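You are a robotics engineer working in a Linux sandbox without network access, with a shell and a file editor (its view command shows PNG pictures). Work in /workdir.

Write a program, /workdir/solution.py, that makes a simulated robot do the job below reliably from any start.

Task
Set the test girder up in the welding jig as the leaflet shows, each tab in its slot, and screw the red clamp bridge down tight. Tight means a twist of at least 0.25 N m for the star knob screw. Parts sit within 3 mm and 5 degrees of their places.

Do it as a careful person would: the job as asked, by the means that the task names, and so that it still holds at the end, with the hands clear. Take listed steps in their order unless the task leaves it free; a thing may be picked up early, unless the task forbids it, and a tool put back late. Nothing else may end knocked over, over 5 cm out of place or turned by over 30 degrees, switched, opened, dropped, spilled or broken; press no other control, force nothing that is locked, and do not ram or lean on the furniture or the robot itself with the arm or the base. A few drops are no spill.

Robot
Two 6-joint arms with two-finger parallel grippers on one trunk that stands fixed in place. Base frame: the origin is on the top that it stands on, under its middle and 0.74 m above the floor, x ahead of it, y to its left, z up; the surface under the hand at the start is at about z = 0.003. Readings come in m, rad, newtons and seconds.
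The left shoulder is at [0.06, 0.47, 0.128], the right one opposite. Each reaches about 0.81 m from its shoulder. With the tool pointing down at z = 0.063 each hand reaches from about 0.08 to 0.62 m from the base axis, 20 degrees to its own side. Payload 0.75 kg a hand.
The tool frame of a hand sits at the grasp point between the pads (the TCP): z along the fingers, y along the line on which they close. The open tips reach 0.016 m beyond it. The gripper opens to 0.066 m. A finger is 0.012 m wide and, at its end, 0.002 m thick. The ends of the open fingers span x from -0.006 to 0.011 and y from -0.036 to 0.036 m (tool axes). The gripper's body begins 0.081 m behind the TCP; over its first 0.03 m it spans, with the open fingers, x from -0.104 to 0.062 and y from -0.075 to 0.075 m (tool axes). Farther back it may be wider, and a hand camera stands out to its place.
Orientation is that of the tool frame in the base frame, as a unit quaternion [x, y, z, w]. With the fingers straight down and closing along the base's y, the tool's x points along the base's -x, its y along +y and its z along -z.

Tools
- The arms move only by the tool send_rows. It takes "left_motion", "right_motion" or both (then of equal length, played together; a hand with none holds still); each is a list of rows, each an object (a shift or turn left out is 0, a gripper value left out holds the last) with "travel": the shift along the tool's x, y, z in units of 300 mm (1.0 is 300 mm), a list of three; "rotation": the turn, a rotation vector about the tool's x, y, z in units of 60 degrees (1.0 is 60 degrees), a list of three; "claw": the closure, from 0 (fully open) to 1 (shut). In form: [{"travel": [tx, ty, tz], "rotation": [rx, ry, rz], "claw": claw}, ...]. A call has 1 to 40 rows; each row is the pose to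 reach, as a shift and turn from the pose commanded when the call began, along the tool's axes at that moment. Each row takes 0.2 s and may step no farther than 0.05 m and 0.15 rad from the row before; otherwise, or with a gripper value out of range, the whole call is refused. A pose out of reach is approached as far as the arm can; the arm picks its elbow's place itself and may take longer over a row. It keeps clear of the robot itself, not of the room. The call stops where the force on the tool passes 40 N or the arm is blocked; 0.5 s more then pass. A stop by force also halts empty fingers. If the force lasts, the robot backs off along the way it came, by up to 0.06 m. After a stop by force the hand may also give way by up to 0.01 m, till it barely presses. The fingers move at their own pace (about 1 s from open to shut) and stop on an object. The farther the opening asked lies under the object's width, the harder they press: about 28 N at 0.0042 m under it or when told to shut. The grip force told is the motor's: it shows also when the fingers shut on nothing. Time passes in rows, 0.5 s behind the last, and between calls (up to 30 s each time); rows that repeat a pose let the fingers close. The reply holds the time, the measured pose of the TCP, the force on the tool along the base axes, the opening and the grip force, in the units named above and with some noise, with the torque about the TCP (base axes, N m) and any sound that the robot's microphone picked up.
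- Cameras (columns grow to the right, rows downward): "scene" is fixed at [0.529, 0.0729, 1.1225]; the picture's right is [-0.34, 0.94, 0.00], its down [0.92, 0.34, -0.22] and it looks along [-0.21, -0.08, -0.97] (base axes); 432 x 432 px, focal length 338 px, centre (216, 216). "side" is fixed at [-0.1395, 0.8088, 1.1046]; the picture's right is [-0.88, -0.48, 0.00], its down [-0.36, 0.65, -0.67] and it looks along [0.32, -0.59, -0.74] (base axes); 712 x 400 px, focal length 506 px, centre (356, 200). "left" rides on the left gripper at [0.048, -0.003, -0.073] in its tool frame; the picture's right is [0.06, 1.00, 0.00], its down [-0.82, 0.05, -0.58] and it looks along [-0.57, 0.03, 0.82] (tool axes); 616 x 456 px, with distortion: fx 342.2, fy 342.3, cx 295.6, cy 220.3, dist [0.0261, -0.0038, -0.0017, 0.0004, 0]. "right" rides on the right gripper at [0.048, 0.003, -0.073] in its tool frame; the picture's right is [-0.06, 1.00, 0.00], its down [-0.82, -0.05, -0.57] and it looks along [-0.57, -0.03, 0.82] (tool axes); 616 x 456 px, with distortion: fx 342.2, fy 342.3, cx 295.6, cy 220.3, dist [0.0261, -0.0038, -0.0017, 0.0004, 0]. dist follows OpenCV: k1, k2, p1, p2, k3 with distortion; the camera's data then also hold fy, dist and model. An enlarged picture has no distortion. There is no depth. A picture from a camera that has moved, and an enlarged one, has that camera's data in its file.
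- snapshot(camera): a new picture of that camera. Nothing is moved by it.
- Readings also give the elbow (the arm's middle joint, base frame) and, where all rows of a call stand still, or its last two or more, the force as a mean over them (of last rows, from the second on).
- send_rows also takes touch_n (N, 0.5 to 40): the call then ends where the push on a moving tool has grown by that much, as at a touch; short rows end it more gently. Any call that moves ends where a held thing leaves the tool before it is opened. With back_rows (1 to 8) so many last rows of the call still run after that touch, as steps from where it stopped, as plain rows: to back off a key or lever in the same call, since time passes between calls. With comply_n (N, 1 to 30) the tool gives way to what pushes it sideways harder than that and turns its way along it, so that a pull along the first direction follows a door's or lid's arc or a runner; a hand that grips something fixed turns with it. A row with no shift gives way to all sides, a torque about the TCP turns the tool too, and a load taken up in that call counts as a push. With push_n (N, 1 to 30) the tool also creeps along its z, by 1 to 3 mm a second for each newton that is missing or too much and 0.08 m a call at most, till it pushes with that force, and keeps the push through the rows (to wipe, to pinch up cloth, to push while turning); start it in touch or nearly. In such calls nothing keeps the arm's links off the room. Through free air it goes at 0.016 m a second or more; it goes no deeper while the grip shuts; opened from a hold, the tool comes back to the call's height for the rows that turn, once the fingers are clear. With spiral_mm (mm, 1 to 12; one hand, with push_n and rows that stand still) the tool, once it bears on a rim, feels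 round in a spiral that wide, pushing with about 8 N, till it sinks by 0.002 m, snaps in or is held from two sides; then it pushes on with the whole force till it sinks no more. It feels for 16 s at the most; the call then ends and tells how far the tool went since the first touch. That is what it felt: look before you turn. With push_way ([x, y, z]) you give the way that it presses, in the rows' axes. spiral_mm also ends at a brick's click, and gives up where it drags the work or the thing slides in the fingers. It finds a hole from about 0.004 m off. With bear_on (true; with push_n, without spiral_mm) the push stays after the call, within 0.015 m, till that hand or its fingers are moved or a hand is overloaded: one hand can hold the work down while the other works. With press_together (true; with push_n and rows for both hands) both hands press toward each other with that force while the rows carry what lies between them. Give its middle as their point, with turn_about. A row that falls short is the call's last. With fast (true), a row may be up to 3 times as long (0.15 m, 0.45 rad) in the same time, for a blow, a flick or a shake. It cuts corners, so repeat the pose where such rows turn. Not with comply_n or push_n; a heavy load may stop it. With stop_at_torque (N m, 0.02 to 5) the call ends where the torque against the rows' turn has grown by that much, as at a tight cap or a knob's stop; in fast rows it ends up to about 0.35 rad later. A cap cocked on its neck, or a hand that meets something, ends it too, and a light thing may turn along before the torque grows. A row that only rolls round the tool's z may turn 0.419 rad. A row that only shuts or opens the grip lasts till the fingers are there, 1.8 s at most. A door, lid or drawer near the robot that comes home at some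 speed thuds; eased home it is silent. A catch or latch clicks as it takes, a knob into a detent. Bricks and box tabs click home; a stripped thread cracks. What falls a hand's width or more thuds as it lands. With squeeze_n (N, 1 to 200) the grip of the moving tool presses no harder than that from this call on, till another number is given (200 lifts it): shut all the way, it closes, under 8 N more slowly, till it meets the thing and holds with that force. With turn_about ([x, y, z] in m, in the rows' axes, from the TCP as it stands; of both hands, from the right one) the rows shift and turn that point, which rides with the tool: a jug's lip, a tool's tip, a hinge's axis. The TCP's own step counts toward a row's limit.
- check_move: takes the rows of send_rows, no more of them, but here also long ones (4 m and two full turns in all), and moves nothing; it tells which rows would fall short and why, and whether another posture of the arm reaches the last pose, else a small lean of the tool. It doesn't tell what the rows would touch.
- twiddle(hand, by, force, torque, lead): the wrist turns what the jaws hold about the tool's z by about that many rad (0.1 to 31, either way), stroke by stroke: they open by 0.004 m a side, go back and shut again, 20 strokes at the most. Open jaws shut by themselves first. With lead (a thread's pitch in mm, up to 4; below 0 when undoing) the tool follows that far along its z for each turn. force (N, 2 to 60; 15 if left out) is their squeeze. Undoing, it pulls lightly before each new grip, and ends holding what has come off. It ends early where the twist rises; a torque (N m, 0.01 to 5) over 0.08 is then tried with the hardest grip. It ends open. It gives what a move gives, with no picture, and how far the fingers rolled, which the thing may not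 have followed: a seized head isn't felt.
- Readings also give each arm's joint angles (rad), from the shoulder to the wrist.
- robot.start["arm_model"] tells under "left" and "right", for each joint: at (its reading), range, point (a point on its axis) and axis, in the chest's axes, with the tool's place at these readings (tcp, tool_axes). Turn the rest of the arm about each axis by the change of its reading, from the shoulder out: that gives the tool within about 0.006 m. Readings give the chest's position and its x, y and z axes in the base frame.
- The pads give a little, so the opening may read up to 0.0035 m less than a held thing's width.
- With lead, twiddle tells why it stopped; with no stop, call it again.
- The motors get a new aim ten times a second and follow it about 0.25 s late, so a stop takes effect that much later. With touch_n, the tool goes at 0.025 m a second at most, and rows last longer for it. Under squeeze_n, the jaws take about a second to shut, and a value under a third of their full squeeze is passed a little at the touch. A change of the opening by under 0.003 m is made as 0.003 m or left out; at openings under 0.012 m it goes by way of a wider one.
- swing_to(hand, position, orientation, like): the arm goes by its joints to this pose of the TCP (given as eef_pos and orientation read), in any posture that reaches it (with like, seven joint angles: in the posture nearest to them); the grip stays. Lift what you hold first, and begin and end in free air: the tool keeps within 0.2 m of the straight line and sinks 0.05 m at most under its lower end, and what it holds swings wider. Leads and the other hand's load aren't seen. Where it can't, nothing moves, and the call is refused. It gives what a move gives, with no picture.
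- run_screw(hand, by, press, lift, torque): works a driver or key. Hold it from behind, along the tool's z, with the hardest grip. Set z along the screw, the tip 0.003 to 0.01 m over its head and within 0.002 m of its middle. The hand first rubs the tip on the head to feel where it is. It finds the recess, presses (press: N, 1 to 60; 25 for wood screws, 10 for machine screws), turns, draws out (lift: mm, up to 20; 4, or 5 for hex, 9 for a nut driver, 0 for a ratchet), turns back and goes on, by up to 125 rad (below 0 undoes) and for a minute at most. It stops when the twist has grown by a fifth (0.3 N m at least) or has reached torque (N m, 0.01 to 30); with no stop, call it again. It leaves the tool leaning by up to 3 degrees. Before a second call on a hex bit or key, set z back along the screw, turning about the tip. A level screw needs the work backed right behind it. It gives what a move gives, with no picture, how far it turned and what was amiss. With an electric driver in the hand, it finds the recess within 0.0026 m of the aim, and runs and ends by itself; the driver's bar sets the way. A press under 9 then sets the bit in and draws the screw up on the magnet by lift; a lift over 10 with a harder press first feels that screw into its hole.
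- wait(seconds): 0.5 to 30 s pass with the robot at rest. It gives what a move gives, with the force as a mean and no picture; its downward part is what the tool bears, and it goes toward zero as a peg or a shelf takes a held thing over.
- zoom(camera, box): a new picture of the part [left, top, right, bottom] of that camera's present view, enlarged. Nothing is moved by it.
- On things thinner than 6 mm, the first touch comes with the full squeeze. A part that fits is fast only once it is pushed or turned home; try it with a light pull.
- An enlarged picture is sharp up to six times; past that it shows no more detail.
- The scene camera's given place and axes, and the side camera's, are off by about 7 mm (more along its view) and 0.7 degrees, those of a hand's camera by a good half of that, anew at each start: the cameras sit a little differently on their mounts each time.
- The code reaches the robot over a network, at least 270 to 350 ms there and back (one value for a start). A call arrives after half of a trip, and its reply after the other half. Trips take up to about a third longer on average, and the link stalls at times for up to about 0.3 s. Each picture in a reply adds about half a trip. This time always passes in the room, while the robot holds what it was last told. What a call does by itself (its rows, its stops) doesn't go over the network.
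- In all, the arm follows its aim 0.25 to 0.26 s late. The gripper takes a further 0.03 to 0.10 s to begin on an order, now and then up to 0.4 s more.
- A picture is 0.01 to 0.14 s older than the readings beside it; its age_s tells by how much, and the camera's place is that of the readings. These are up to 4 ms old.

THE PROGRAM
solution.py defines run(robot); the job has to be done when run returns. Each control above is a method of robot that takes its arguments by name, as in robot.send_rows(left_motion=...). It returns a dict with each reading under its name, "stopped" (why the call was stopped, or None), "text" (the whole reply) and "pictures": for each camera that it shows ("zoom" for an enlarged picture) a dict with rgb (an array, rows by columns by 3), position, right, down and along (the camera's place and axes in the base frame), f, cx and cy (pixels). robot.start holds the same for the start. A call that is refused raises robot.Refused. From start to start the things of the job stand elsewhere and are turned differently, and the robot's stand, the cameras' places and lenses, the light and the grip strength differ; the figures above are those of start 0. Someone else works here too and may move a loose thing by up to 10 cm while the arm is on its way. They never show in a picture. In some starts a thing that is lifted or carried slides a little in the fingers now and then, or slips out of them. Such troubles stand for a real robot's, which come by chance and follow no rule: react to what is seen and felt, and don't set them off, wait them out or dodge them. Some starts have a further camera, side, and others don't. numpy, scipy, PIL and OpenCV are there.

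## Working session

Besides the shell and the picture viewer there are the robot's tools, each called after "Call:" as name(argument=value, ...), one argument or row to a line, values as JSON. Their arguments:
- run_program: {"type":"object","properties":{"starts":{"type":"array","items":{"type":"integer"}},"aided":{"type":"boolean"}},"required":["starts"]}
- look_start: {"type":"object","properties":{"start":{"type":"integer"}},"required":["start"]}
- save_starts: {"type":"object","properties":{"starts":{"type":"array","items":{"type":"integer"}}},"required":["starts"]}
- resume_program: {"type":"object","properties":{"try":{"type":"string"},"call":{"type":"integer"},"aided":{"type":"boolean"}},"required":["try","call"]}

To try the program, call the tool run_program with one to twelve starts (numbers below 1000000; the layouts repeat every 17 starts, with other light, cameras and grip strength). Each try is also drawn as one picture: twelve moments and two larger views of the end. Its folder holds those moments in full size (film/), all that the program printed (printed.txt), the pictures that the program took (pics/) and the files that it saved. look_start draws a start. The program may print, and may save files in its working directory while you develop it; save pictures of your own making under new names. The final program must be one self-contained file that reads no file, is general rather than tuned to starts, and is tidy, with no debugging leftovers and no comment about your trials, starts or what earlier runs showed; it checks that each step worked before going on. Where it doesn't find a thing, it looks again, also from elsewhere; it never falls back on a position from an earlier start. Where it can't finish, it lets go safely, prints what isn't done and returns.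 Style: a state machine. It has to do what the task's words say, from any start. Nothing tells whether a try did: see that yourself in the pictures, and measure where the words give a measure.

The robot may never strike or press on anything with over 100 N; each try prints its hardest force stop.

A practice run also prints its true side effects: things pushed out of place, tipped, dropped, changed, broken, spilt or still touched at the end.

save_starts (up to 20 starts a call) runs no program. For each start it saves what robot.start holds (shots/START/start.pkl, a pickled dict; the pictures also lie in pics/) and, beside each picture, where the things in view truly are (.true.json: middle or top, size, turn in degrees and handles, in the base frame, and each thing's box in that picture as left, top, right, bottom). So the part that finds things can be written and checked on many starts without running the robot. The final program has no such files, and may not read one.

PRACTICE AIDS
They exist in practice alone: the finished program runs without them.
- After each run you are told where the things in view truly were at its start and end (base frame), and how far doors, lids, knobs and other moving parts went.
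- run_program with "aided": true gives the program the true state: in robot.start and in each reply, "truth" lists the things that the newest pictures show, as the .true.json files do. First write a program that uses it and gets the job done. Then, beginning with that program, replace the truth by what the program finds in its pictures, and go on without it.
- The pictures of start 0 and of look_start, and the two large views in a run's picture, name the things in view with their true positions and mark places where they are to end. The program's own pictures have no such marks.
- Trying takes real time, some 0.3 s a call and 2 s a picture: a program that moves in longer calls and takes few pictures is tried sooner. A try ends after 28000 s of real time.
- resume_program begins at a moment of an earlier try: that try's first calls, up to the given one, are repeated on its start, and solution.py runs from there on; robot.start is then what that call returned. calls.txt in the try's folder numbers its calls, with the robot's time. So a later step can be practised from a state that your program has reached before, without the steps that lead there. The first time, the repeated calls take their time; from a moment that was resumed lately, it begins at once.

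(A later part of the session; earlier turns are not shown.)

```bash
cd /workdir; cat src/i_job.py
```

```text
from h_crew import *  # dev

# ---------------------------------------------------------------- the job

PATIENCE = 24
STROKE = 6 * 2 * math.pi / 7
# The wrist's own friction counts in its reading, so both lie above the 0.25 N m that the screws need.
TWIST_NEEDED, TWIST_AIMED = 0.42, 0.58


class Job(Crew):
    """The state machine: each state is a method that returns the next one."""

    def __init__(self, robot):
        super().__init__(robot)
        self.planner = Planner(self.world, self.arms)
        self.move = self.giver = self.lost = None
        self.gates, self.tight = [], []
        self.tries = self.retreats = self.progress = self.setbacks = 0
        self.ready = self.searched = False

    def run(self, state):
        while state:
            try:
                state = state()
            except (Trouble, self.robot.Refused) as trouble:
                print(f"Trouble: {trouble}")
                state = self.recover if self.patient() else self.give_up

    def patient(self):
        """Count one more attempt; returns whether the job has moved on lately."""
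        done = sum(bool(part.seat) for part in self.world.parts) + len(self.tight)
        self.setbacks = 0 if done > self.progress else self.setbacks + 1
        self.progress = max(self.progress, done)
        return self.setbacks < PATIENCE

    # -- getting to know the place

    def wake(self):
        for arm in self.arms:
            arm.sync()
        return self.survey

    def survey(self):
        world = self.world
        for view in self.overviews():
            if not world.jig:
                world.find_jig(view)
            if world.jig and world.anchor(view, world.jig):
                world.find_fixtures(view)
                world.find_missing(view)
                if world.rack and world.block and world.leaflet:
                    break
        if not world.jig or not world.rack:
            raise Trouble("the jig or the rack is not to be seen")
        return self.learn_arms

    def learn_arms(self):
        world, views = self.world, []
        for arm in self.arms:
            views += self.calibrate(arm)
            self.travel(arm, arm.rest)
        world.pole.pose = pose(np.mean([arm.foot.place - arm.footing for arm in self.arms], axis=0))
        for fixture in world.fixtures[1:]:
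            fit = align(views, [fixture], world.bodies(fixture), fixture.middle, spread((2, 2, 0.05), (0, 0, 0.5)))
            if fit.support > 0.2:
                for body in [fixture] + [p for p in world.parts if p.distance(fixture, 3 * MM) < 3 * MM]:
                    body.pose = fit.moved(body.pose)
        self.ready = True
        return self.take_stock(views)

    def take_stock(self, views):
        """Make sure of every part, so that none stands unseen in the arms' way."""
        world = self.world
        self.settle_doubts()
        for view in views:
            world.find_missing(view, world.jig.place, 0.3)
        self.settle_doubts()
        self.sweep(NEEDED, None)
        return self.choose

    def search(self):
        """Look again for the parts that the next step needs, and at what seems to be in their way."""
        world, seats = self.world, self.world.open_seats()
        kind, loose = seats[0].kind, [part for part in world.parts if not part.seat]
        wanted = [part for part in loose if part.kind is kind] + [Body(kind.shape, seat.pose) for seat in seats]
        for part in loose:
            if part in wanted or (part.shape.paint != PLAIN and min(part.distance(b, 0.03) for b in wanted) < 0.03):
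                self.examine(part)
        if world.missing(kind):
            view = self.scene_view()
            world.anchor(view, world.jig)
            world.find_missing(view)
            self.settle_doubts()
        self.seek(kind)
        self.searched = True
        return self.choose

    def retrace(self):
        kind, self.lost = self.lost, None
        self.seek(kind)
        return self.choose

    def shove(self):
        """Push a part that no grip suits, or that lies in the way, out of its tight place."""
        self.searched = False
        found = self.planner.next_shove(self.world.open_seats())
        if not found:
            return self.search
        part, stance, shift = found
        arm = stance.arm
        self.make_way(arm, [stance.q])
        arm.spread_fingers(0)
        self.travel(arm, arm.joints_for(shifted(stance.tool, Z * SHOVE_RISE)))
        self.sight(arm, part.spot)
        arm.poise(shifted(stance.tool, Z * 15 * MM), -Z, [PINCH], 1.2 * MM)
        if arm.advance(stance.tool, -Z, 0) < 3 * MM:
            arm.reach(shifted(arm.tool(), shift + unit(shift) * 3 * MM), 15 * MM, 0.004)
            part.pose = shifted(part.pose, shift)
        arm.reach(shifted(arm.tool(), Z * SHOVE_RISE - unit(shift) * 5 * MM), 10 * MM)
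        part.doubtful = True
        self.examine(part)
        return self.choose

    # -- one part

    def choose(self):
        seats = self.world.open_seats()
        if not self.patient():
            return self.give_up
        if self.lost:
            return self.retrace
        self.settle_doubts()
        for part in self.world.parts:
            self.move = part.leans and self.planner.again(part, part.seat)
            if self.move:
                return self.grasp
        if not seats:
            return self.tighten
        known = any(part.kind is seats[0].kind and not part.seat for part in self.world.parts)
        self.move = self.planner.next_move(seats) if known else None
        if self.move:
            self.searched = False
            return self.inspect
        return self.shove if known and self.searched else self.search

    def inspect(self):
        """Look at the part and its neighbours from near by, and plan the move again."""
        part, seat = self.move.part, self.move.seat
        self.make_way(self.move.pick.arm, [self.move.pick.q])
        was_seated, part.seat = part.seat, None
        if not self.examine(part, self.move.pick) or (not was_seated and self.world.claim(part)):
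            return self.choose
        self.move = self.planner.again(part, seat)
        return self.grasp if self.move else self.choose

    def hover(self):
        """Bring the open hand before the part, and look at it from there."""
        part, pick = self.move.part, self.move.pick
        arm = pick.arm
        self.make_way(arm, [pick.q])
        self.travel(arm, arm.joints_for(pick.tool @ pose(-Z * pick.back)))
        arm.spread_fingers(pick.opening)
        return self.sight(arm, part.spot)

    def straddle(self):
        """Bring the open fingers to both sides of the part; returns the tool's pose that was aimed at."""
        part, pick = self.move.part, self.move.pick
        arm, tool = pick.arm, part.twin_near(pick.at) @ pick.local
        way, play = tool[:3, 2], (pick.opening - pick.grip.width) / 2
        arm.poise(shifted(tool, -way * 20 * MM), way, [PINCH], play / 4)
        short = arm.advance(tool, way, 0)
        if short > 1.5 * MM and arm.advance(tool, way, min(short, 5 * MM), 1.5) > 4 * MM:
            raise Trouble(f"the fingers do not get down to the {part.name}")
        return tool

    def grasp(self):
        part, pick = self.move.part, self.move.pick
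        arm, view = pick.arm, self.hover()
        if part.seat:
            self.world.check_seated([view], part.kind)
            if not part.leans:
                return self.choose
        else:
            guesses = part.near(part.cov + part.loose(1.2, 1.5)), part.near(part.loose(5, 6), 5)
            if self.world.follow([view], part, *guesses, least=0.27 if pick.grip.width < 8 * MM else 0.38) is False:
                raise Trouble(f"the {part.name} is no longer where it was")
        tool = self.straddle()
        arm.spread_fingers(0)
        if not self.holds(arm):
            raise Trouble(f"the fingers did not close on the {part.name}")
        off = apply(inv(arm.tool()), apply(tool, PINCH)) - PINCH
        if part.seat:
            arm.take(part, inv(arm.tool()) @ part.pose)
            return self.straighten
        arm.take(part, part.kind.twin_near(pose(off * (1, 0, 1)) @ inv(pick.grip.tool), inv(tool) @ part.pose))
        if self.giver:
            giver, self.giver = self.giver, None
            self.withdraw(giver)
        else:
            self.tries = self.retreats = 0
            arm.reach(shifted(arm.tool(), Z * pick.rise), 5 * MM)
        return self.carry

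    def straighten(self):
        """Stand a plate up that has tipped in its slot."""
        part, arm = self.move.part, self.move.pick.arm
        arm.reach(slid_to(part.seat.pose, part.pose) @ inv(arm.hold), 1.2 * MM, 2 * MM)
        part.seat = None
        return self.release

    def holds(self, arm):
        width = self.move.pick.grip.width
        return 0.7 * width - 1.5 * MM < arm.width < width + 6 * MM

    def gauge(self, arm, gate=None, odds=3):
        """Measure how a part lies in the fingers, given the odds against its having slid.

        At a gate the other hand looks too; where the two views disagree, each gives way as far as it is in doubt.
        """
        part, world = arm.load, self.world
        if not self.holds(arm):
            raise Trouble(f"the {part.name} has left the fingers")
        own, *other = views = self.views(arm, bool(gate))
        world.check_seated(views, gate and gate.guide)
        arm.trim(own)
        slack = [own.slack(part.spot) + view.slack(part.spot) for view in other]
        edge_on = not gate and arm.width < 8 * MM
        fit = world.track(views, part, *arm.slides(odds)[:1 if edge_on else None], slack=slack)
        if gate and fit is False:
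            fit = self.move.entry is None and world.track(views, part, *arm.swings(), slack=slack, least=0.45)
            fit = fit or world.track(views, part, arm.slides(odds)[0], slack=slack, least=0.2)
            if fit is False:
                raise Trouble(f"the {part.name} is not where it should be in the fingers")
        arm.hold = inv(arm.tool()) @ part.pose
        if gate and fit:
            step = own.slack(fit.pivot) @ np.linalg.solve(slack[0], fit.slips[1])
            arm.base, part.pose = nudged(arm.base, step, fit.pivot), nudged(part.pose, step, fit.pivot)

    def views(self, arm, watched):
        """The hand's own view of the moving part and, if it is watched, the other's view of it and of its seat.

        A screw may take the bridge along, so that is measured before the screw's hand takes its bearings from it.
        """
        part, views = self.move.part, []
        if watched:
            corners = np.vstack([apply(at, part.shape.hull) for at in (part.pose, self.move.seat.pose)])
            size = max(0.17, 0.04 + norm(np.ptp(corners, axis=0)))
            views.append(self.sight(self.other(arm), (corners.min(0) + corners.max(0)) / 2, size))
            self.world.check_seated(views, part.kind is SCREW and BRIDGE)
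        own = self.sight(arm, part.spot)
        for view in views:
            view.blind[2:] = arm.bodies()
        return [own] + views

    def goal(self, gate=None, height=None):
        """The pose of the moving part in its seat, or at a gate, or at a height in line with a gate."""
        seat, place = self.move.seat, self.move.place
        at = seat.kind.twin_near(self.world.guided(seat, gate and gate.guide), place.tool @ place.arm.hold)
        if gate:
            at = shifted(at, seat.pose[:3, :3] @ np.r_[gate.shift[:2], gate.shift[2] if height is None else height])
        return at

    def carry(self):
        """See how the part lies in the fingers, and bring it over its seat with the other hand looking on."""
        move = self.move
        arm = move.pick.arm
        self.gauge(arm)
        found = self.planner.held(arm, move.pick.grip, [move.seat])
        return self.bring(*found) if found and (move.place or found[0].cost < HANDOVER) else self.offer

    def offer(self):
        """Hold the part out to the other hand, which can take it by a grip that suits the seat better."""
        move, arm = self.move, self.move.pick.arm
        end = self.planner.site(move.part, move.seat)
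        places = [place for each in self.arms for place in end.shortlist(each)]
        handover = cheapest_handover(move.part, arm, Grip(inv(arm.hold), move.pick.grip.width, 0), places)
        stances = handover and self.planner.meeting(arm, self.other(arm), move.pick.grip, handover)
        self.tries += 1
        if not stances or self.tries > 5:
            raise Trouble(f"the {move.part.name} can't be set as it is held")
        giving, taking = stances
        self.make_way(arm, [giving.q])
        self.travel(arm, giving.q)
        self.gauge(arm)
        if not finger_gap(Grip(inv(arm.hold), giving.grip.width, 0), Grip(taking.local, taking.grip.width, 0)):
            return self.offer
        self.giver, move.pick, move.place = giving, taking, handover.place
        return self.grasp

    def bring(self, place, seat):
        move, arm = self.move, place.arm
        move.place, move.seat, move.entry = place, seat, None
        self.gates, self.tries = list(seat.gates), 0
        aside = seat.pose[:3, :3] @ (seat.gates[0].shift * (1, 1, 0)) if seat.gates else np.zeros(3)
        postures = [place.q, arm.joints_for(place.tool @ pose(-Z * place.back)),
                    arm.joints_for(shifted(place.tool, aside + Z * (place.rise + 5 * MM)))]
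        self.make_way(arm, postures)
        self.travel(arm, postures[-1])
        if not seat.gates:
            return self.set_down
        self.watch(arm, Body(arm.load.shape, self.goal(seat.gates[-1])), postures)
        self.gauge(arm, seat.gates[0])
        return self.line_up

    def line_up(self):
        """Bring the part to its next gate, as the cameras measure it."""
        arm, gate = self.move.pick.arm, self.gates[0]
        toes = Body(arm.load.shape, self.goal(gate)).toes
        for _ in range(3):
            tool = self.goal(gate) @ inv(arm.hold)
            stray = np.zeros(6) if self.move.entry is None else gap(arm.tool(self.move.entry), tool)
            if norm(stray[:2]) > 8 * MM or norm(stray[3:]) > 7 * DEG:
                raise Trouble(f"the {arm.load.name} would drag the bridge along")
            arm.poise(tool, -Z, apply(arm.hold, toes), gate.play)
            self.gauge(arm, gate, 6)
            across, along = arm.miss(self.goal(gate) @ inv(arm.hold), -Z, apply(arm.hold, toes))
            if across < 1.4 * gate.play and abs(along) < 3.5 * MM:
                break
        if norm(gate.shift[:2]) > 2 * MM:
            self.gates.pop(0)
            return self.line_up
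        return self.insert

    def insert(self):
        """Lower the part from its gate to the next one or into its seat, and feel for the way in if it stays up."""
        part, arm, gate = self.move.part, self.move.pick.arm, self.gates[0]
        last = len(self.gates) == 1
        goal = self.goal(gate, 0 if last else self.gates[1].shift[2] + 12 * MM)
        blocked = arm.advance(goal @ inv(arm.hold), -Z, 3 * MM) > 2.5 * MM
        if blocked and self.tries:
            arm.press(7, spiral_mm=2.5)
        self.gauge(arm, gate, 4 if blocked else 8)
        toes = Body(part.shape, goal).toes
        miss = apply(part.pose, toes) - apply(goal, toes)
        heights = miss[:, 2]
        # Fingertips that reach past the part's underside touch down first; it then falls that little way.
        fall = min(4 * MM, -room(arm.fingers(goal @ inv(arm.hold), arm.width), self.world.fixtures, 0))
        down = max(heights.mean(), heights.max() - 2.2 * MM) < self.move.seat.proud + fall
        if (down and norm(miss.mean(0)[:2]) < 3.5 * MM) or (not last and heights.max() < 50 * MM):
            self.gates.pop(0)
            self.move.entry = None if last else arm.q
            return self.release if last else self.line_up
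        self.tries += 1
        arm.reach(shifted(arm.tool(), Z * (max(gate.shift[2] - heights.min(), 0) + 6 * MM)), 4 * MM, 0.004)
        self.gauge(arm, gate)
        if self.tries == 4 or not self.planner.held(arm, self.move.pick.grip, [self.move.seat]):
            self.world.suspect(self.move.seat, part)
            raise Trouble(f"the {part.name} does not go into its seat")
        return self.line_up

    def set_down(self):
        """Stand the part on a level top."""
        arm = self.move.pick.arm
        arm.poise(shifted(self.goal(), Z * 12 * MM) @ inv(arm.hold), -Z, [PINCH], 4 * MM)
        arm.advance(self.goal() @ inv(arm.hold), -Z, 5 * MM)
        return self.release

    def release(self):
        self.withdraw(self.move.place)
        return self.verify

    @staticmethod
    def withdraw(stance):
        arm = stance.arm
        arm.relax()
        arm.take(None, None)
        arm.spread_fingers(max(stance.opening, 14 * MM))
        arm.reach(arm.tool() @ pose(-Z * stance.back), 10 * MM)

    def verify(self):
        """See whether the part has stayed where it was put."""
        move, world = self.move, self.world
        part, arm = move.part, move.pick.arm
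        views = self.views(arm, bool(move.seat.gates))
        world.check_seated(views, *UPRIGHT_PLATES * (part.kind in UPRIGHT_PLATES))
        guesses = [part.near(part.loose(2, 3), 3)]
        if move.seat in world.open_seats():
            guesses += part.stands(slid_to(move.seat.pose, part.twin_near(move.seat.pose)))
        seen = world.track(views, part, *guesses, slack=[view.slack(part.spot) for view in views])
        if not seen and not self.examine(part):
            self.sweep([part.kind], part.spot)
        elif move.seat in world.open_seats() and not world.claim(part):
            part.failures.append((arm, move.pick.grip))
        self.move = None
        return self.choose

    # -- the screws

    def tighten(self):
        """Bring a hand straight over a screw that is not tight yet."""
        slack = [part for part in self.world.seated(SCREW) if part not in self.tight]
        if not slack:
            return self.look_over
        part = slack[0]
        site = self.planner.site(part, holds=[(arm, KNOB) for arm in self.arms])
        if not site.options:
            raise Trouble(f"no hand gets over the {part.name}")
        hold = min(site.options, key=lambda hold: site.options[hold][0].cost + part.failures.count(hold))
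        stance = site.options[hold][0]
        stance.opening, stance.back = OPEN, 18 * MM
        self.move, self.tries = Move(part, stance, stance, part.seat, 0), 0
        stance.arm.spread_fingers(OPEN)
        other = self.other(stance.arm)
        self.travel(other, other.rest)
        self.hover()
        return self.turn

    def thread_left(self):
        """Measure how far the screw under the hand still has to go down."""
        part, arm = self.move.part, self.move.pick.arm
        guesses = [part.near(part.loose((0.4, 0.4, 2), 0.4)), part.near(part.loose((1, 1, 6), 1.5), 5)]
        if not self.world.track([self.sight(arm, part.spot)], part, *guesses):
            part.seat = None
            raise Trouble(f"the {part.name} is not in its hole")
        return part.place[2] - JIG_TOP - BRIDGE_TOP

    def turn(self):
        """One stroke of the wrist: back with the fingers open, and on with the knob between them."""
        part, arm = self.move.part, self.move.pick.arm
        arm.spread_fingers(58 * MM)
        arm.roll(-STROKE / 2)
        before, left = part.place[2], self.thread_left()
        self.tries = 0 if part.place[2] < before - 0.6 * MM else self.tries + 1
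        if self.tries > 4:
            return self.reseat if left > 7 * MM else self.recover
        arm.reach(part.twin_near(arm.tool() @ inv(KNOB.tool)) @ KNOB.tool, 2.5 * MM)
        arm.spread_fingers(0)
        if not self.holds(arm):
            raise Trouble(f"the fingers did not close on the {part.name}")
        resisted = arm.roll(STROKE / 2, 0.4 if left > 2.5 * MM else 0.12, stop_at_torque=0.15)
        return self.pull_tight if resisted or arm.twist > 0.2 else self.turn

    def reseat(self):
        """Take out a screw whose thread does not catch, to put it in anew."""
        part, pick = self.move.part, self.move.pick
        pick.arm.reach(pick.arm.tool() @ pose(-Z * pick.back), 10 * MM)
        part.seat, self.move = None, self.planner.again(part, part.seat)
        return self.grasp if self.move and self.patient() else self.choose

    def pull_tight(self):
        """Turn on by small steps until the twist is well past what is asked, or the fingers slip."""
        part, pick = self.move.part, self.move.pick
        arm, most = pick.arm, 0.0
        for _ in range(20):
            if most > TWIST_AIMED or arm.twist < most - 0.15 or arm.command[5] > arm.limits[5, 1] - 0.1:
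                break
            arm.roll(arm.command[5] + 0.04)
            most = max(most, arm.twist)
        arm.relax()
        arm.spread_fingers(58 * MM)
        if most < TWIST_NEEDED:
            return self.turn
        if self.thread_left() > 1.5 * MM:
            raise Trouble(f"the {part.name} jams above the bridge")
        self.tight.append(part)
        arm.reach(arm.tool() @ pose(-Z * pick.back), 10 * MM)
        self.move = None
        return self.choose

    # -- endings and mishaps

    def look_over(self):
        """See the finished work from three sides; a part that has left its seat counts as not set."""
        views = self.surround(self.world.jig.place)
        for part in self.world.check_seated(views, DISC, STUD, TOP_FLANGE, BRIDGE):
            part.seat = None
        return self.finish

    def recover(self):
        """Get the hand clear after a trouble, and set down what it still holds."""
        if not self.ready:
            return self.survey
        if not self.move:
            return self.choose
        part, pick = self.move.part, self.move.pick
        arm = pick.arm
        part.failures.append((arm, pick.grip))
        reply = self.robot.wait(seconds=1)
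        for each in self.arms:
            each.read(reply)
        if arm.load and self.holds(arm):
            return self.put_back
        if arm.load:
            self.forget(part)
            self.lost = part.kind
            arm.take(None, None)
        if self.giver:
            self.move.pick, self.move.place, self.giver = self.giver, None, None
        else:
            self.move = None
        if clearance(arm, arm.q, self.obstacles(arm), 15 * MM) < 15 * MM:
            arm.spread_fingers(max(arm.width, pick.opening))
            arm.reach(arm.tool() @ pose(-Z * pick.back), 10 * MM)
        return self.carry if self.move else self.choose

    def put_back(self):
        """Lift the held part clear and take it to a berth, from where it can be picked up anew.

        If that fails it goes on a level top, and if that fails too, straight down.
        """
        part, pick, place = self.move.part, self.move.pick, self.move.place
        arm, self.retreats = pick.arm, self.retreats + 1
        if self.move.entry is not None:
            entry, self.move.entry = arm.tool(self.move.entry), None
            arm.reach(shifted(entry, Z * (place.tool[2, 3] + place.rise - entry[2, 3])), 8 * MM, 0.004)
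        for _ in range(6):
            if self.retreats < 3 and clearance(arm, arm.q, self.obstacles(arm), 10 * MM) < 10 * MM:
                arm.reach(shifted(arm.tool(), Z * 20 * MM), 8 * MM)
        berths = [berth for berth in self.world.berths(part, part.place, 0)
                  if berth.on is not self.world.jig and self.retreats < (2 if berth.gates else 4)]
        found = self.planner.held(arm, pick.grip, berths)
        if found:
            return self.bring(*found)
        self.let_go(arm)
        return self.recover

    def let_go(self, arm):
        """Lower what an arm holds until it touches, and open the fingers."""
        for _ in range(4):
            height = arm.tool()[2, 3]
            if arm.press(3) or arm.tool()[2, 3] > height - 50 * MM:
                break
        arm.spread_fingers(arm.width + 12 * MM)
        arm.reach(arm.tool() @ pose(-Z * 50 * MM), 10 * MM)

    def give_up(self):
        for arm in self.arms:
            with contextlib.suppress(Trouble, self.robot.Refused):
                if arm.load:
                    self.let_go(arm)
            arm.take(None, None)
        return self.finish

    def finish(self):
        for arm in self.arms:
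            with contextlib.suppress(Trouble, self.robot.Refused):
                self.travel(arm, arm.rest)
        undone = [f"{count - len(self.world.seated(kind))} x {kind.name} not set" for kind, count in NEEDED.items()
                  if len(self.world.seated(kind)) < count]
        undone += [f"{2 - len(self.tight)} x {SCREW.name} not tight"] * (len(self.tight) < 2)
        print("Not done: " + "; ".join(undone) if undone else "The girder is set up and clamped.")


def run(robot):
    job = Job(robot)
    job.run(job.wake)
```

```bash
cd /workdir; cat src/g_plan.py
```

```text
from f_world import *  # dev

# ---------------------------------------------------------------- ways through the air

LEVERS = np.array([0.7, 0.7, 0.5, 0.25, 0.3, 0.15])
CRUISE = 70 * MM


def clearance(arm, q, obstacles, most, width=None):
    """How far an arm with what it holds is from the obstacles and from itself, up to `most`."""
    *hand, forearm, upper = arm.bodies(q, width)
    hand += [Body(arm.load.shape, hand[-1].pose @ arm.hold)] if arm.load else []
    most = room([forearm, upper], [body for body in obstacles if body is not arm.foot], most)
    return room(hand, obstacles + [upper], most)


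def route(arm, goal, obstacles, keep):
    """Joint waypoints to the goal that stay `keep` from the obstacles, less near both ends; None if none is found."""
    def height(q):
        tool = arm.tool(q)
        return min(tool[2, 3] - 16 * MM, Body(arm.load.shape, tool @ arm.hold).bottom if arm.load else 1)

    ends = np.array([(clearance(arm, q, obstacles, keep), height(q)) for q in (arm.q, goal)])
    if ends[1, 0] < 2 * MM:
        return None

    def spare(q):
        away = np.linalg.norm((q - np.array([arm.q, goal])) * LEVERS, axis=1)
        needed, floor = np.minimum((ends - 3 * MM + 0.15 * away[:, None]).min(0), (keep, CRUISE))
        return min(clearance(arm, q, obstacles, needed + 50 * MM) - needed, height(q) - floor)

    def free(a, b):
        share, length = 0.0, np.abs(b - a) @ LEVERS + 1e-9
        while share < 1:
            left = spare(a + (b - a) * share)
            if left < 0:
                return False
            share += (left + 8 * MM) / length
        return True

    def raised(q, by):
        return q - np.array([0, by, 0, 0, -by * (q[4] < 1.5), 0])

    rng, known = np.random.default_rng(0), {}
    nodes = [arm.q, goal]
    fresh = [raised(q, by) for q in (arm.q, goal, (arm.q + goal) / 2) for by in (0.12, 0.3, 0.55)]
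    fresh += [arm.solve(arm.tool(q) @ pose(-Z * back)) for q in (arm.q, goal) for back in (0.05, 0.12)]
    for _ in range(4):
        nodes += [q for q in fresh if q is not None and arm.margin(q) > 0.03 and spare(q) > 0]
        scaled = np.array(nodes) * LEVERS
        lengths = np.linalg.norm(scaled[:, None] - scaled, axis=2) + 0.04
        for _ in range(60):
            for (i, j), is_free in known.items():
                lengths[i, j] = lengths[j, i] = lengths[i, j] * is_free
            before = dijkstra(lengths, indices=1, return_predecessors=True)[1]
            if before[0] < 0:
                break
            path = [0]
            while path[-1] != 1:
                path.append(before[path[-1]])
            for leg in zip(path, path[1:]):
                if leg not in known:
                    known[leg] = free(nodes[leg[0]], nodes[leg[1]])
                if not known[leg]:
                    break
            else:
                return [nodes[i] for i in path[1:]]
        fresh = [raised(arm.q + (goal - arm.q) * rng.random(), 0.6 * rng.random()) + rng.normal(size=6) * 0.3
                 for _ in range(20)]
    return None


# ---------------------------------------------------------------- places to look from

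def outlooks(arm, target, distances, elevations, rolls=(0, 180)):
    """Joint readings at which the hand's camera has the target between and beyond the fingers."""
    out = []
    for distance, elevation, azimuth, roll in itertools.product(distances, elevations, range(0, 360, 20), rolls):
        turn = rot(Z * azimuth * DEG) @ rot(Y * (90 + elevation) * DEG)
        eye = target - turn[:, 2] * distance
        turn = turn @ rot(Z * roll * DEG) @ rot(Y * 24 * DEG)
        q = arm.solve(pose(eye - turn @ arm.eye[:3, 3], turn), 0.12, False)
        if q is not None and abs(q[3]) < 2:
            out.append(q)
    return out


def vantage(arm, options, merit, subject, obstacles, keep, hiders=None):
    """Of the options with room for the arm, the best by its merit times the share of the subject in sight."""
    best, lens = (0, None), arm.lens
    for bound, q in sorted(((merit(q), q) for q in options), key=lambda entry: -entry[0]):
        if bound <= best[0]:
            break
        if clearance(arm, q, obstacles, keep, OPEN) >= keep:
            lens.pose = arm.camera(q)
            lens.blind = arm.fingers(lens.pose @ inv(arm.eye), OPEN)
            points = edge_rows(lens, [subject])[:, :3]
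            points = points[::len(points) // 60 + 1]
            share = lens.sees(points, obstacles if hiders is None else hiders).mean()
            best = max(best, (bound * min(1.0, share / 0.75) ** 2, q), key=lambda entry: entry[0])
    return best[1]


# ---------------------------------------------------------------- picking and placing

# The bridge and fallen plates may be taken a little askew if need be; they come square as the fingers close.
SKEWS = [nudged(np.eye(4), np.r_[0, 0, 0, X * skew * DEG], PINCH / 2) for skew in (0, -7, 7, -13, 13)]


class Stance:
    """One arm at a part with one grip: how wide it opens, how far it backs off and how far it lifts."""

    def __init__(self, arm, grip, local, at, q, cost):
        self.arm, self.grip, self.local, self.at, self.tool, self.q = arm, grip, local, at, at @ local, q
        stretch, upward_gaze = max(0.0, 1.25 - q[2]), max(0.0, self.tool[2, :3] @ arm.eye[:3, 2] + 0.55)
        self.cost = (cost + grip.cost / 2 + 0.05 / arm.margin(q) + 0.2 * q[3] ** 2 + 0.03 * q[5] ** 2
                     + 10 * stretch ** 2 + 3 * upward_gaze)
        self.opening = self.back = self.rise = None

    def vet(self, body, obstacles, slack):
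        """Work out the ways in and out; returns what tight room adds to the cost, or None where there is none."""
        arm, tool, width = self.arm, self.tool, self.grip.width
        if room(arm.fingers(tool, width), obstacles, 0) < -slack or not self.arm_fits(tool, obstacles + [body]):
            return None
        for play in np.array([9, 6, 4, 2.5]) * MM:
            self.opening = min(OPEN, width + 2 * play)
            self.back = not arm.guarded(self.q, self.opening) and self.way_out(body, obstacles, slack, play / 3)
            if self.back:
                break
        else:
            return None
        for self.rise in np.arange(20, 150, 10) * MM:
            lifted = shifted(tool, Z * self.rise)
            fingers = arm.fingers(lifted, width)
            if room(fingers, obstacles, 2 * MM) < 2 * MM - slack or not self.arm_fits(lifted, obstacles):
                return None
            if room(fingers + [Body(body.shape, shifted(body.pose, Z * self.rise))], obstacles, 13 * MM) > 12 * MM:
                return (9 * MM / play - 1) * 0.6
        return None

    def arm_fits(self, tool, obstacles):
        q = self.arm.solve(tool, min(0.04, self.arm.margin(self.q) / 2), False)
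        if q is None or np.abs(q - self.q).max() > 1 or self.arm.guarded(q, self.grip.width):
            return False
        palm, *limbs = self.arm.links(q)[1]
        return (room([palm], obstacles + limbs[1:], 8 * MM) >= 8 * MM
                and room(limbs, [body for body in obstacles if body is not self.arm.foot], 12 * MM) >= 12 * MM)

    def way_out(self, body, obstacles, slack, needed):
        """How far the open hand backs off till it is well clear, or None."""
        for back in np.array([0, 8, 18, 30, 45, 60, 80, 100]) * MM:
            tool = self.tool @ pose(-Z * back)
            free = room(self.arm.fingers(shifted(tool, Z * (3 * MM + slack)), self.opening), obstacles, 16 * MM)
            own = room(self.arm.fingers(tool, self.opening), [body], 16 * MM) if back else 0
            if free < needed or own < 0 or (back > 40 * MM and not self.arm_fits(tool, obstacles + [body])):
                return None
            if back > 40 * MM and min(free, own) > 15 * MM:
                return back
        return None


class Site:
    """A pose of a part, with the stances for it; they are vetted only when they are asked for.

    Stances are chosen with room to spare, which a `lenient` site does not ask for.
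    """

    def __init__(self, kind, at, holds, obstacles, seat, lenient):
        self.body, self.obstacles, self.seat = Body(kind.shape, at), obstacles, seat
        self.slack, margin = (4 * MM, 0.025) if lenient else (0.3 * MM, 0.06)
        self.options, self.vetted = {}, {}
        skews = SKEWS if not seat and (kind is BRIDGE or (kind in UPRIGHT_PLATES and at[2, 2] < 0.95)) else SKEWS[:1]
        for arm, grip in holds:
            stances = []
            for twin, skew in itertools.product(kind.twins, skews):
                local = twin @ grip.tool @ skew
                tool = at @ local
                q = arm.solve(tool, margin, False) if tool[2, 2] < 0.1 + 0.1 * lenient else None
                if q is not None:
                    stances.append(Stance(arm, grip, local, at, q, 14 * abs(skew[1, 2])))
            if stances:
                self.options[arm, grip] = sorted(stances, key=lambda stance: stance.cost)

    def stance(self, hold):
        if hold not in self.vetted:
            best = None
            for stance in self.options.get(hold, ()):
                if best and stance.cost >= best.cost:
                    break
                extra = stance.vet(self.body, self.obstacles, self.slack)
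                if extra is not None:
                    stance.cost += extra
                    best = stance if not best or stance.cost < best.cost else best
            self.vetted[hold] = best
        return self.vetted[hold]

    @property
    def usable(self):
        return any(map(self.stance, self.options))

    def shortlist(self, arm):
        """A few of an arm's best stances, with grips that differ in their width or their lean."""
        best = {}
        for hold in sorted(self.options, key=lambda hold: self.options[hold][0].cost):
            sort = hold[1].width, round(hold[1].tool[2, 2], 2)
            if hold[0] is arm and len(best) < 9 and sort not in best and self.stance(hold):
                best[sort] = self.stance(hold)
        return list(best.values())


class Move:
    """One carrying of a part to a seat; `cost` includes the moves that have to follow.

    It has no stance to `place` the part as long as that has yet to be handed over. For a screw that is through
    the bridge, `entry` has the joint readings with which it came through.
    """

    def __init__(self, part, pick, place, seat, cost):
        self.part, self.pick, self.place, self.seat, self.cost = part, pick, place, seat, cost
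        self.entry = None


def cheapest_move(part, start, end, limit=math.inf):
    """The cheapest move between two sites, or None where there is none under the limit."""
    best = None
    bounds = {hold: start.options[hold][0].cost + end.options[hold][0].cost + part.failures.count(hold)
              for hold in start.options if hold in end.options}
    for hold in sorted(bounds, key=bounds.get):
        if bounds[hold] >= limit:
            break
        if end.stance(hold) and start.stance(hold):
            cost = start.stance(hold).cost + end.stance(hold).cost + part.failures.count(hold)
            if cost < limit:
                best, limit = Move(part, start.stance(hold), end.stance(hold), end.seat, cost), cost
    return best


# ---------------------------------------------------------------- from hand to hand

HANDOVER, HANDOVER_BACK = 6, 70 * MM


def handover_opening(grip):
    return min(OPEN, grip.width + 13 * MM)


def finger_gap(*grips):
    """How near two hands' fingers at one part come while either opens and backs off; 0 if a palm is in the way."""
    least, backs = 9 * MM, np.array([0, 0.2, 0.4, 0.7, 1]) * HANDOVER_BACK
    for back, (still, moving) in itertools.product(backs, (grips, grips[::-1])):
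        tools = shifted(still.tool, Z), shifted(moving.tool, Z) @ pose(-Z * back)
        fingers = Arm.fingers(tools[0], still.width), Arm.fingers(tools[1], handover_opening(moving))
        least = room(*fingers, least)
        palms = [Body(PALM, tool) for tool in tools]
        if least < 3 * MM or room(palms[:1], palms[1:] + fingers[1], 12 * MM) < 12 * MM:
            return 0.0
    return least


@functools.cache
def beside(kind, giver, taker):
    """The cost and the tool's pose on the part with which a second grip best joins the first one, or None."""
    best = (math.inf, None)
    tools = [twin @ taker.tool for twin in kind.twins]
    spreads = np.array([angle(giver.tool[:3, 2], tool[:3, 2]) for tool in tools]) / DEG
    costs = ((spreads - 115) / 60) ** 2
    for i in np.argsort(costs):
        least = spreads[i] > 60 and costs[i] < best[0] - 0.2 and finger_gap(giver, Grip(tools[i], taker.width, 0))
        if least:
            best = min(best, (costs[i] + (9 * MM / least - 1), tools[i]), key=lambda entry: entry[0])
    return None if best[1] is None else best


class Handover:
    """The grip with which the other hand takes a part, and its stance at the seat unless it hands the part back."""

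    def __init__(self, cost, grip, local, place):
        self.cost, self.grip, self.local, self.place = cost, grip, local, place


def cheapest_handover(part, arm, grip, places, limit=math.inf):
    """The first of one or two hand-overs that lead from an arm's grip to one of some stances, or None."""
    best = None
    square = [middle for middle in part.kind.grips if np.abs(middle.tool[:3, 2]).max() > 0.999]
    for place in sorted(places, key=lambda place: place.cost + HANDOVER * (place.arm is arm)):
        for grips in [[middle, place.grip] for middle in square] if place.arm is arm else [[place.grip]]:
            cost = place.cost + sum(HANDOVER + each.cost / 2 for each in grips)
            cost += sum(failed is grips[0] for _, failed in part.failures)
            for giver, taker in zip([grip] + grips, grips):
                cost += (cost < limit and beside(part.kind, giver, taker) or [math.inf])[0]
            if cost < limit:
                local = beside(part.kind, grip, grips[0])[1]
                best, limit = Handover(cost, grips[0], local, None if place.arm is arm else place), cost
    return best


# ---------------------------------------------------------------- pushing

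SHOVE_RISE, SHUT = 50 * MM, Grip(np.eye(4), 0, 0)


def stance_behind(part, shift, arms, obstacles):
    """The cheapest stance of shut fingers from which they can push a part along by a shift, or None."""
    way, stances = unit(shift), []
    for side, lean, height in itertools.product((1, -1), (0, -25, 25), (2, 6, 12)):
        turn = axes_from(side * way, -Z) @ tipped(Y, lean)
        tips = np.r_[part.middle[:2], part.bottom + (height + abs(lean) / 12) * MM]
        tool = first = pose(tips - turn @ FINGERTIPS, turn)
        while min(finger.distance(part, 3 * MM) for finger in Arm.fingers(tool, 0)) < 2 * MM:
            tool = shifted(tool, -way * 2 * MM)
        steps = Z * SHOVE_RISE, Z * 15 * MM, 0, shift / 2, shift, shift + Z * SHOVE_RISE
        path = [shifted(tool, step) for step in steps]
        if tool is not first and all(room(Arm.fingers(at, 0), obstacles, 1 * MM) > 0.5 * MM for at in path):
            joints = {arm: arm.solve(tool) for arm in arms}
            stances += [(Stance(arm, SHUT, np.eye(4), tool, q, height / 10 + abs(lean) / 20), path)
                        for arm, q in joints.items() if q is not None]
    stances.sort(key=lambda entry: entry[0].cost)
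    return next((stance for stance, path in stances if all(stance.arm_fits(at, obstacles) for at in path)), None)


# ---------------------------------------------------------------- the next move

class Planner:
    """Chooses the next move: straight to a seat, by way of a berth or the other hand, or to clear the way."""

    RELAY = 4

    def __init__(self, world, arms):
        self.world, self.arms = world, arms

    def site(self, part, seat=None, without=(), holds=None, lenient=False):
        """Where a part lies, or a seat for it; it has no stances while a loose thing is in the part's own way."""
        at, obstacles = seat.pose if seat else part.pose, self.world.bodies(part, *without)
        loose = [other for other in self.world.parts if not other.seat and other in obstacles]
        passage = [Body(part.shape, shifted(at, Z * height * MM)) for height in (0 if seat else 8, 16, 30)]
        if any(body.distance(other, 0) < (0 if seat else -2.5 * MM) for body in passage for other in loose):
            holds = []
        elif holds is None:
            arms = [arm for arm in self.arms if norm(at[:3, 3] - arm.chain.shoulder) < 0.85]
            holds = list(itertools.product(arms, part.kind.grips))
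        return Site(part.kind, at, holds, obstacles, seat, lenient)

    def again(self, part, seat):
        start, end = self.site(part), self.site(part, seat)
        move = cheapest_move(part, start, end)
        return self.handed(part, start, end, move.cost if move else math.inf) or move

    def direct(self, parts, seats, without=()):
        best, ends = None, {}
        for part in parts:
            start = self.site(part, None, without)
            for seat in seats:
                near = norm(part.place - seat.pose[:3, 3]) < 0.15
                if near or seat not in ends:
                    end = self.site(part, seat, without)
                    ends.update({} if near else {seat: end})
                best = cheapest_move(part, start, end if near else ends[seat], best.cost if best else math.inf) or best
        return best

    def handed(self, part, start, end, limit):
        """The cheapest move between two sites in which the part changes hands, or None."""
        best = None
        if limit > HANDOVER + 2:
            places = [place for arm in self.arms for place in end.shortlist(arm)]
            picks = [pick for arm in self.arms for pick in start.shortlist(arm)]
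            for pick in sorted(picks, key=lambda pick: pick.cost):
                cost = pick.cost + part.failures.count((pick.arm, pick.grip))
                onward = cheapest_handover(part, pick.arm, pick.grip, places, limit - cost)
                if onward:
                    limit = cost + onward.cost
                    best = Move(part, pick, None, end.seat, limit)
        return best

    def relayed(self, part, start, end, limit, without):
        """The first of two moves that bring a part from one site to another by way of a berth, or None."""
        best = None
        for berth in self.world.berths(part, end.body.place):
            if berth.cost + self.RELAY + 1 > limit:
                break
            site = self.site(part, berth, without)
            spare = limit - berth.cost - self.RELAY
            last = cheapest_move(part, site, end, spare)
            first = last and cheapest_move(part, start, site, spare - last.cost)
            if first:
                first.cost += last.cost + berth.cost + self.RELAY
                best, limit = first, first.cost
        return best

    def toward(self, parts, seats, without=()):
        """The cheapest first move of one of the parts toward one of the seats."""
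        best = self.direct(parts, seats, without)
        if best and best.cost < self.RELAY + 2:
            return best
        pairs = sorted(itertools.product(parts, seats), key=lambda pair: norm(pair[0].place - pair[1].pose[:3, 3]))
        for part, seat in pairs:
            start, end = self.site(part, None, without), self.site(part, seat, without)
            if start.usable and end.usable:
                best = self.handed(part, start, end, best.cost if best else math.inf) or best
                best = self.relayed(part, start, end, best.cost if best else math.inf, without) or best
                if best:
                    break
        return best

    def aside(self, part, holds=None):
        """The cheapest move of a part to a berth off the jig."""
        start, best = self.site(part, holds=holds), None
        for berth in self.world.berths(part, part.place):
            if berth.on is not self.world.jig and (not best or berth.cost < best.cost):
                move = cheapest_move(part, start, self.site(part, berth, holds=holds))
                if move:
                    move.cost += berth.cost
                    best = move if not best or move.cost < best.cost else best
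        return best

    def held(self, arm, grip, seats):
        """The cheapest move of what an arm holds, as it now lies in the fingers, to one of the seats."""
        hold, best = (arm, Grip(inv(arm.hold), grip.width, 0)), None
        for seat in seats:
            if not best or seat.cost < best[0]:
                place = self.site(arm.load, seat, holds=[hold], lenient=True).stance(hold)
                if place and (not best or seat.cost + place.cost < best[0]):
                    best = (seat.cost + place.cost, place, seat)
        return best and best[1:]

    def meeting(self, giver, taker, grip, handover):
        """The stances of the giver and the taker for a hand-over in free air, or None."""
        part, jig, obstacles = giver.load, self.world.jig, self.world.bodies(giver.load)
        hands = {giver: (grip, inv(giver.hold)), taker: (handover.grip, handover.local)}
        left, right = (hands[arm][1][:3, 2] for arm in self.arms)
        frame = axes_from(right - left, left + right + 1e-3 * handover.local[:3, 0])
        places = []
        for tilt, pitch, *place in itertools.product((0, -20, 20), (180, 150, 120), (0.16, 0.24, 0.32, 0.4),
                                                     (-0.2, -0.1, 0, 0.1, 0.2), (0.15, 0.21, 0.28)):
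            turn = tipped(X, tilt) @ tipped(Y, pitch) @ frame.T
            beyond = jig.shape.distance(apply(inv(jig.pose), [(*place[:2], 0.015)]), 0.1)
            places.append((pose(place - turn @ part.kind.spot, turn), 5 * place[2] - 15 * beyond))
        options = []
        for at, cost in places:
            joints = [arm.solve(at @ local, 0.1) for arm, (_, local) in hands.items()]
            if all(q is not None for q in joints):
                pair = [Stance(arm, *hands[arm], at, q, cost) for arm, q in zip(hands, joints)]
                options.append((pair[0].cost + pair[1].cost - cost, pair))

        def fits(stance, other):
            arm, there = stance.arm, other.arm.bodies(other.q)
            stance.opening, stance.back = handover_opening(stance.grip), HANDOVER_BACK
            backed = arm.solve(stance.tool @ pose(-Z * stance.back))
            return backed is not None and np.abs(backed - stance.q).max() < 0.8 and all(
                min(clearance(arm, q, obstacles, 30 * MM), room(arm.bodies(q)[3:], there, 30 * MM)) == 30 * MM
                for q in (stance.q, backed))

        options.sort(key=lambda option: option[0])
        return next((pair for _, pair in options if fits(*pair) and fits(*pair[::-1])), None)

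    def next_move(self, seats):
        loose = [part for part in self.world.parts if not part.seat]
        parts = [part for part in loose if part.kind is seats[0].kind]
        alike = [part for part in self.world.parts if part.seat and part.kind is seats[0].kind]
        move = self.toward(parts, seats)
        if move:
            return move
        wanted = parts + [Body(seat.kind.shape, shifted(seat.pose, Z * 30 * MM)) for seat in seats]
        gaps = {other: min(other.distance(body, 0.1) for body in wanted + [self.world.jig] if body is not other)
                for other in loose}
        for other in sorted(gaps, key=gaps.get)[:4]:
            if gaps[other] < 0.1 and self.toward([part for part in parts if part is not other], seats, [other]):
                move = self.aside(other)
                if move:
                    return move
        return self.direct([part for part in alike if self.toward(parts, [part.seat], [part])], seats)

    def next_shove(self, seats):
        """A part that holds the job up, a stance behind it and the shift by which it is best pushed; or None."""
        wanted = [Body(seat.kind.shape, seat.pose) for seat in seats]
        parts = [part for part in self.world.parts if not part.seat and (
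            part.kind is seats[0].kind or min(part.distance(body, 0.03) for body in wanted) < 0.03)]
        for part in sorted(parts, key=lambda part: self.site(part).usable):
            obstacles, options = self.world.bodies(part), []
            for turn in range(0, 360, 20):
                shifts = list(itertools.takewhile(
                    lambda shift: room([Body(part.shape, shifted(part.pose, shift + Z * 4 * MM))], obstacles, 0) >= 0,
                    [tipped(Z, turn) @ X * length * MM for length in (7, 15, 25, 35, 50)]))
                stance = len(shifts) > 1 and stance_behind(part, shifts[-1], self.arms, obstacles)
                if stance:
                    there = self.site(part, Seat(part.kind, None, shifted(part.pose, shifts[-1])))
                    options.append((stance.cost - len(shifts) - 10 * there.usable, stance, shifts[-1]))
            if options:
                return part, *min(options, key=lambda option: option[0])[1:]
        return None
```

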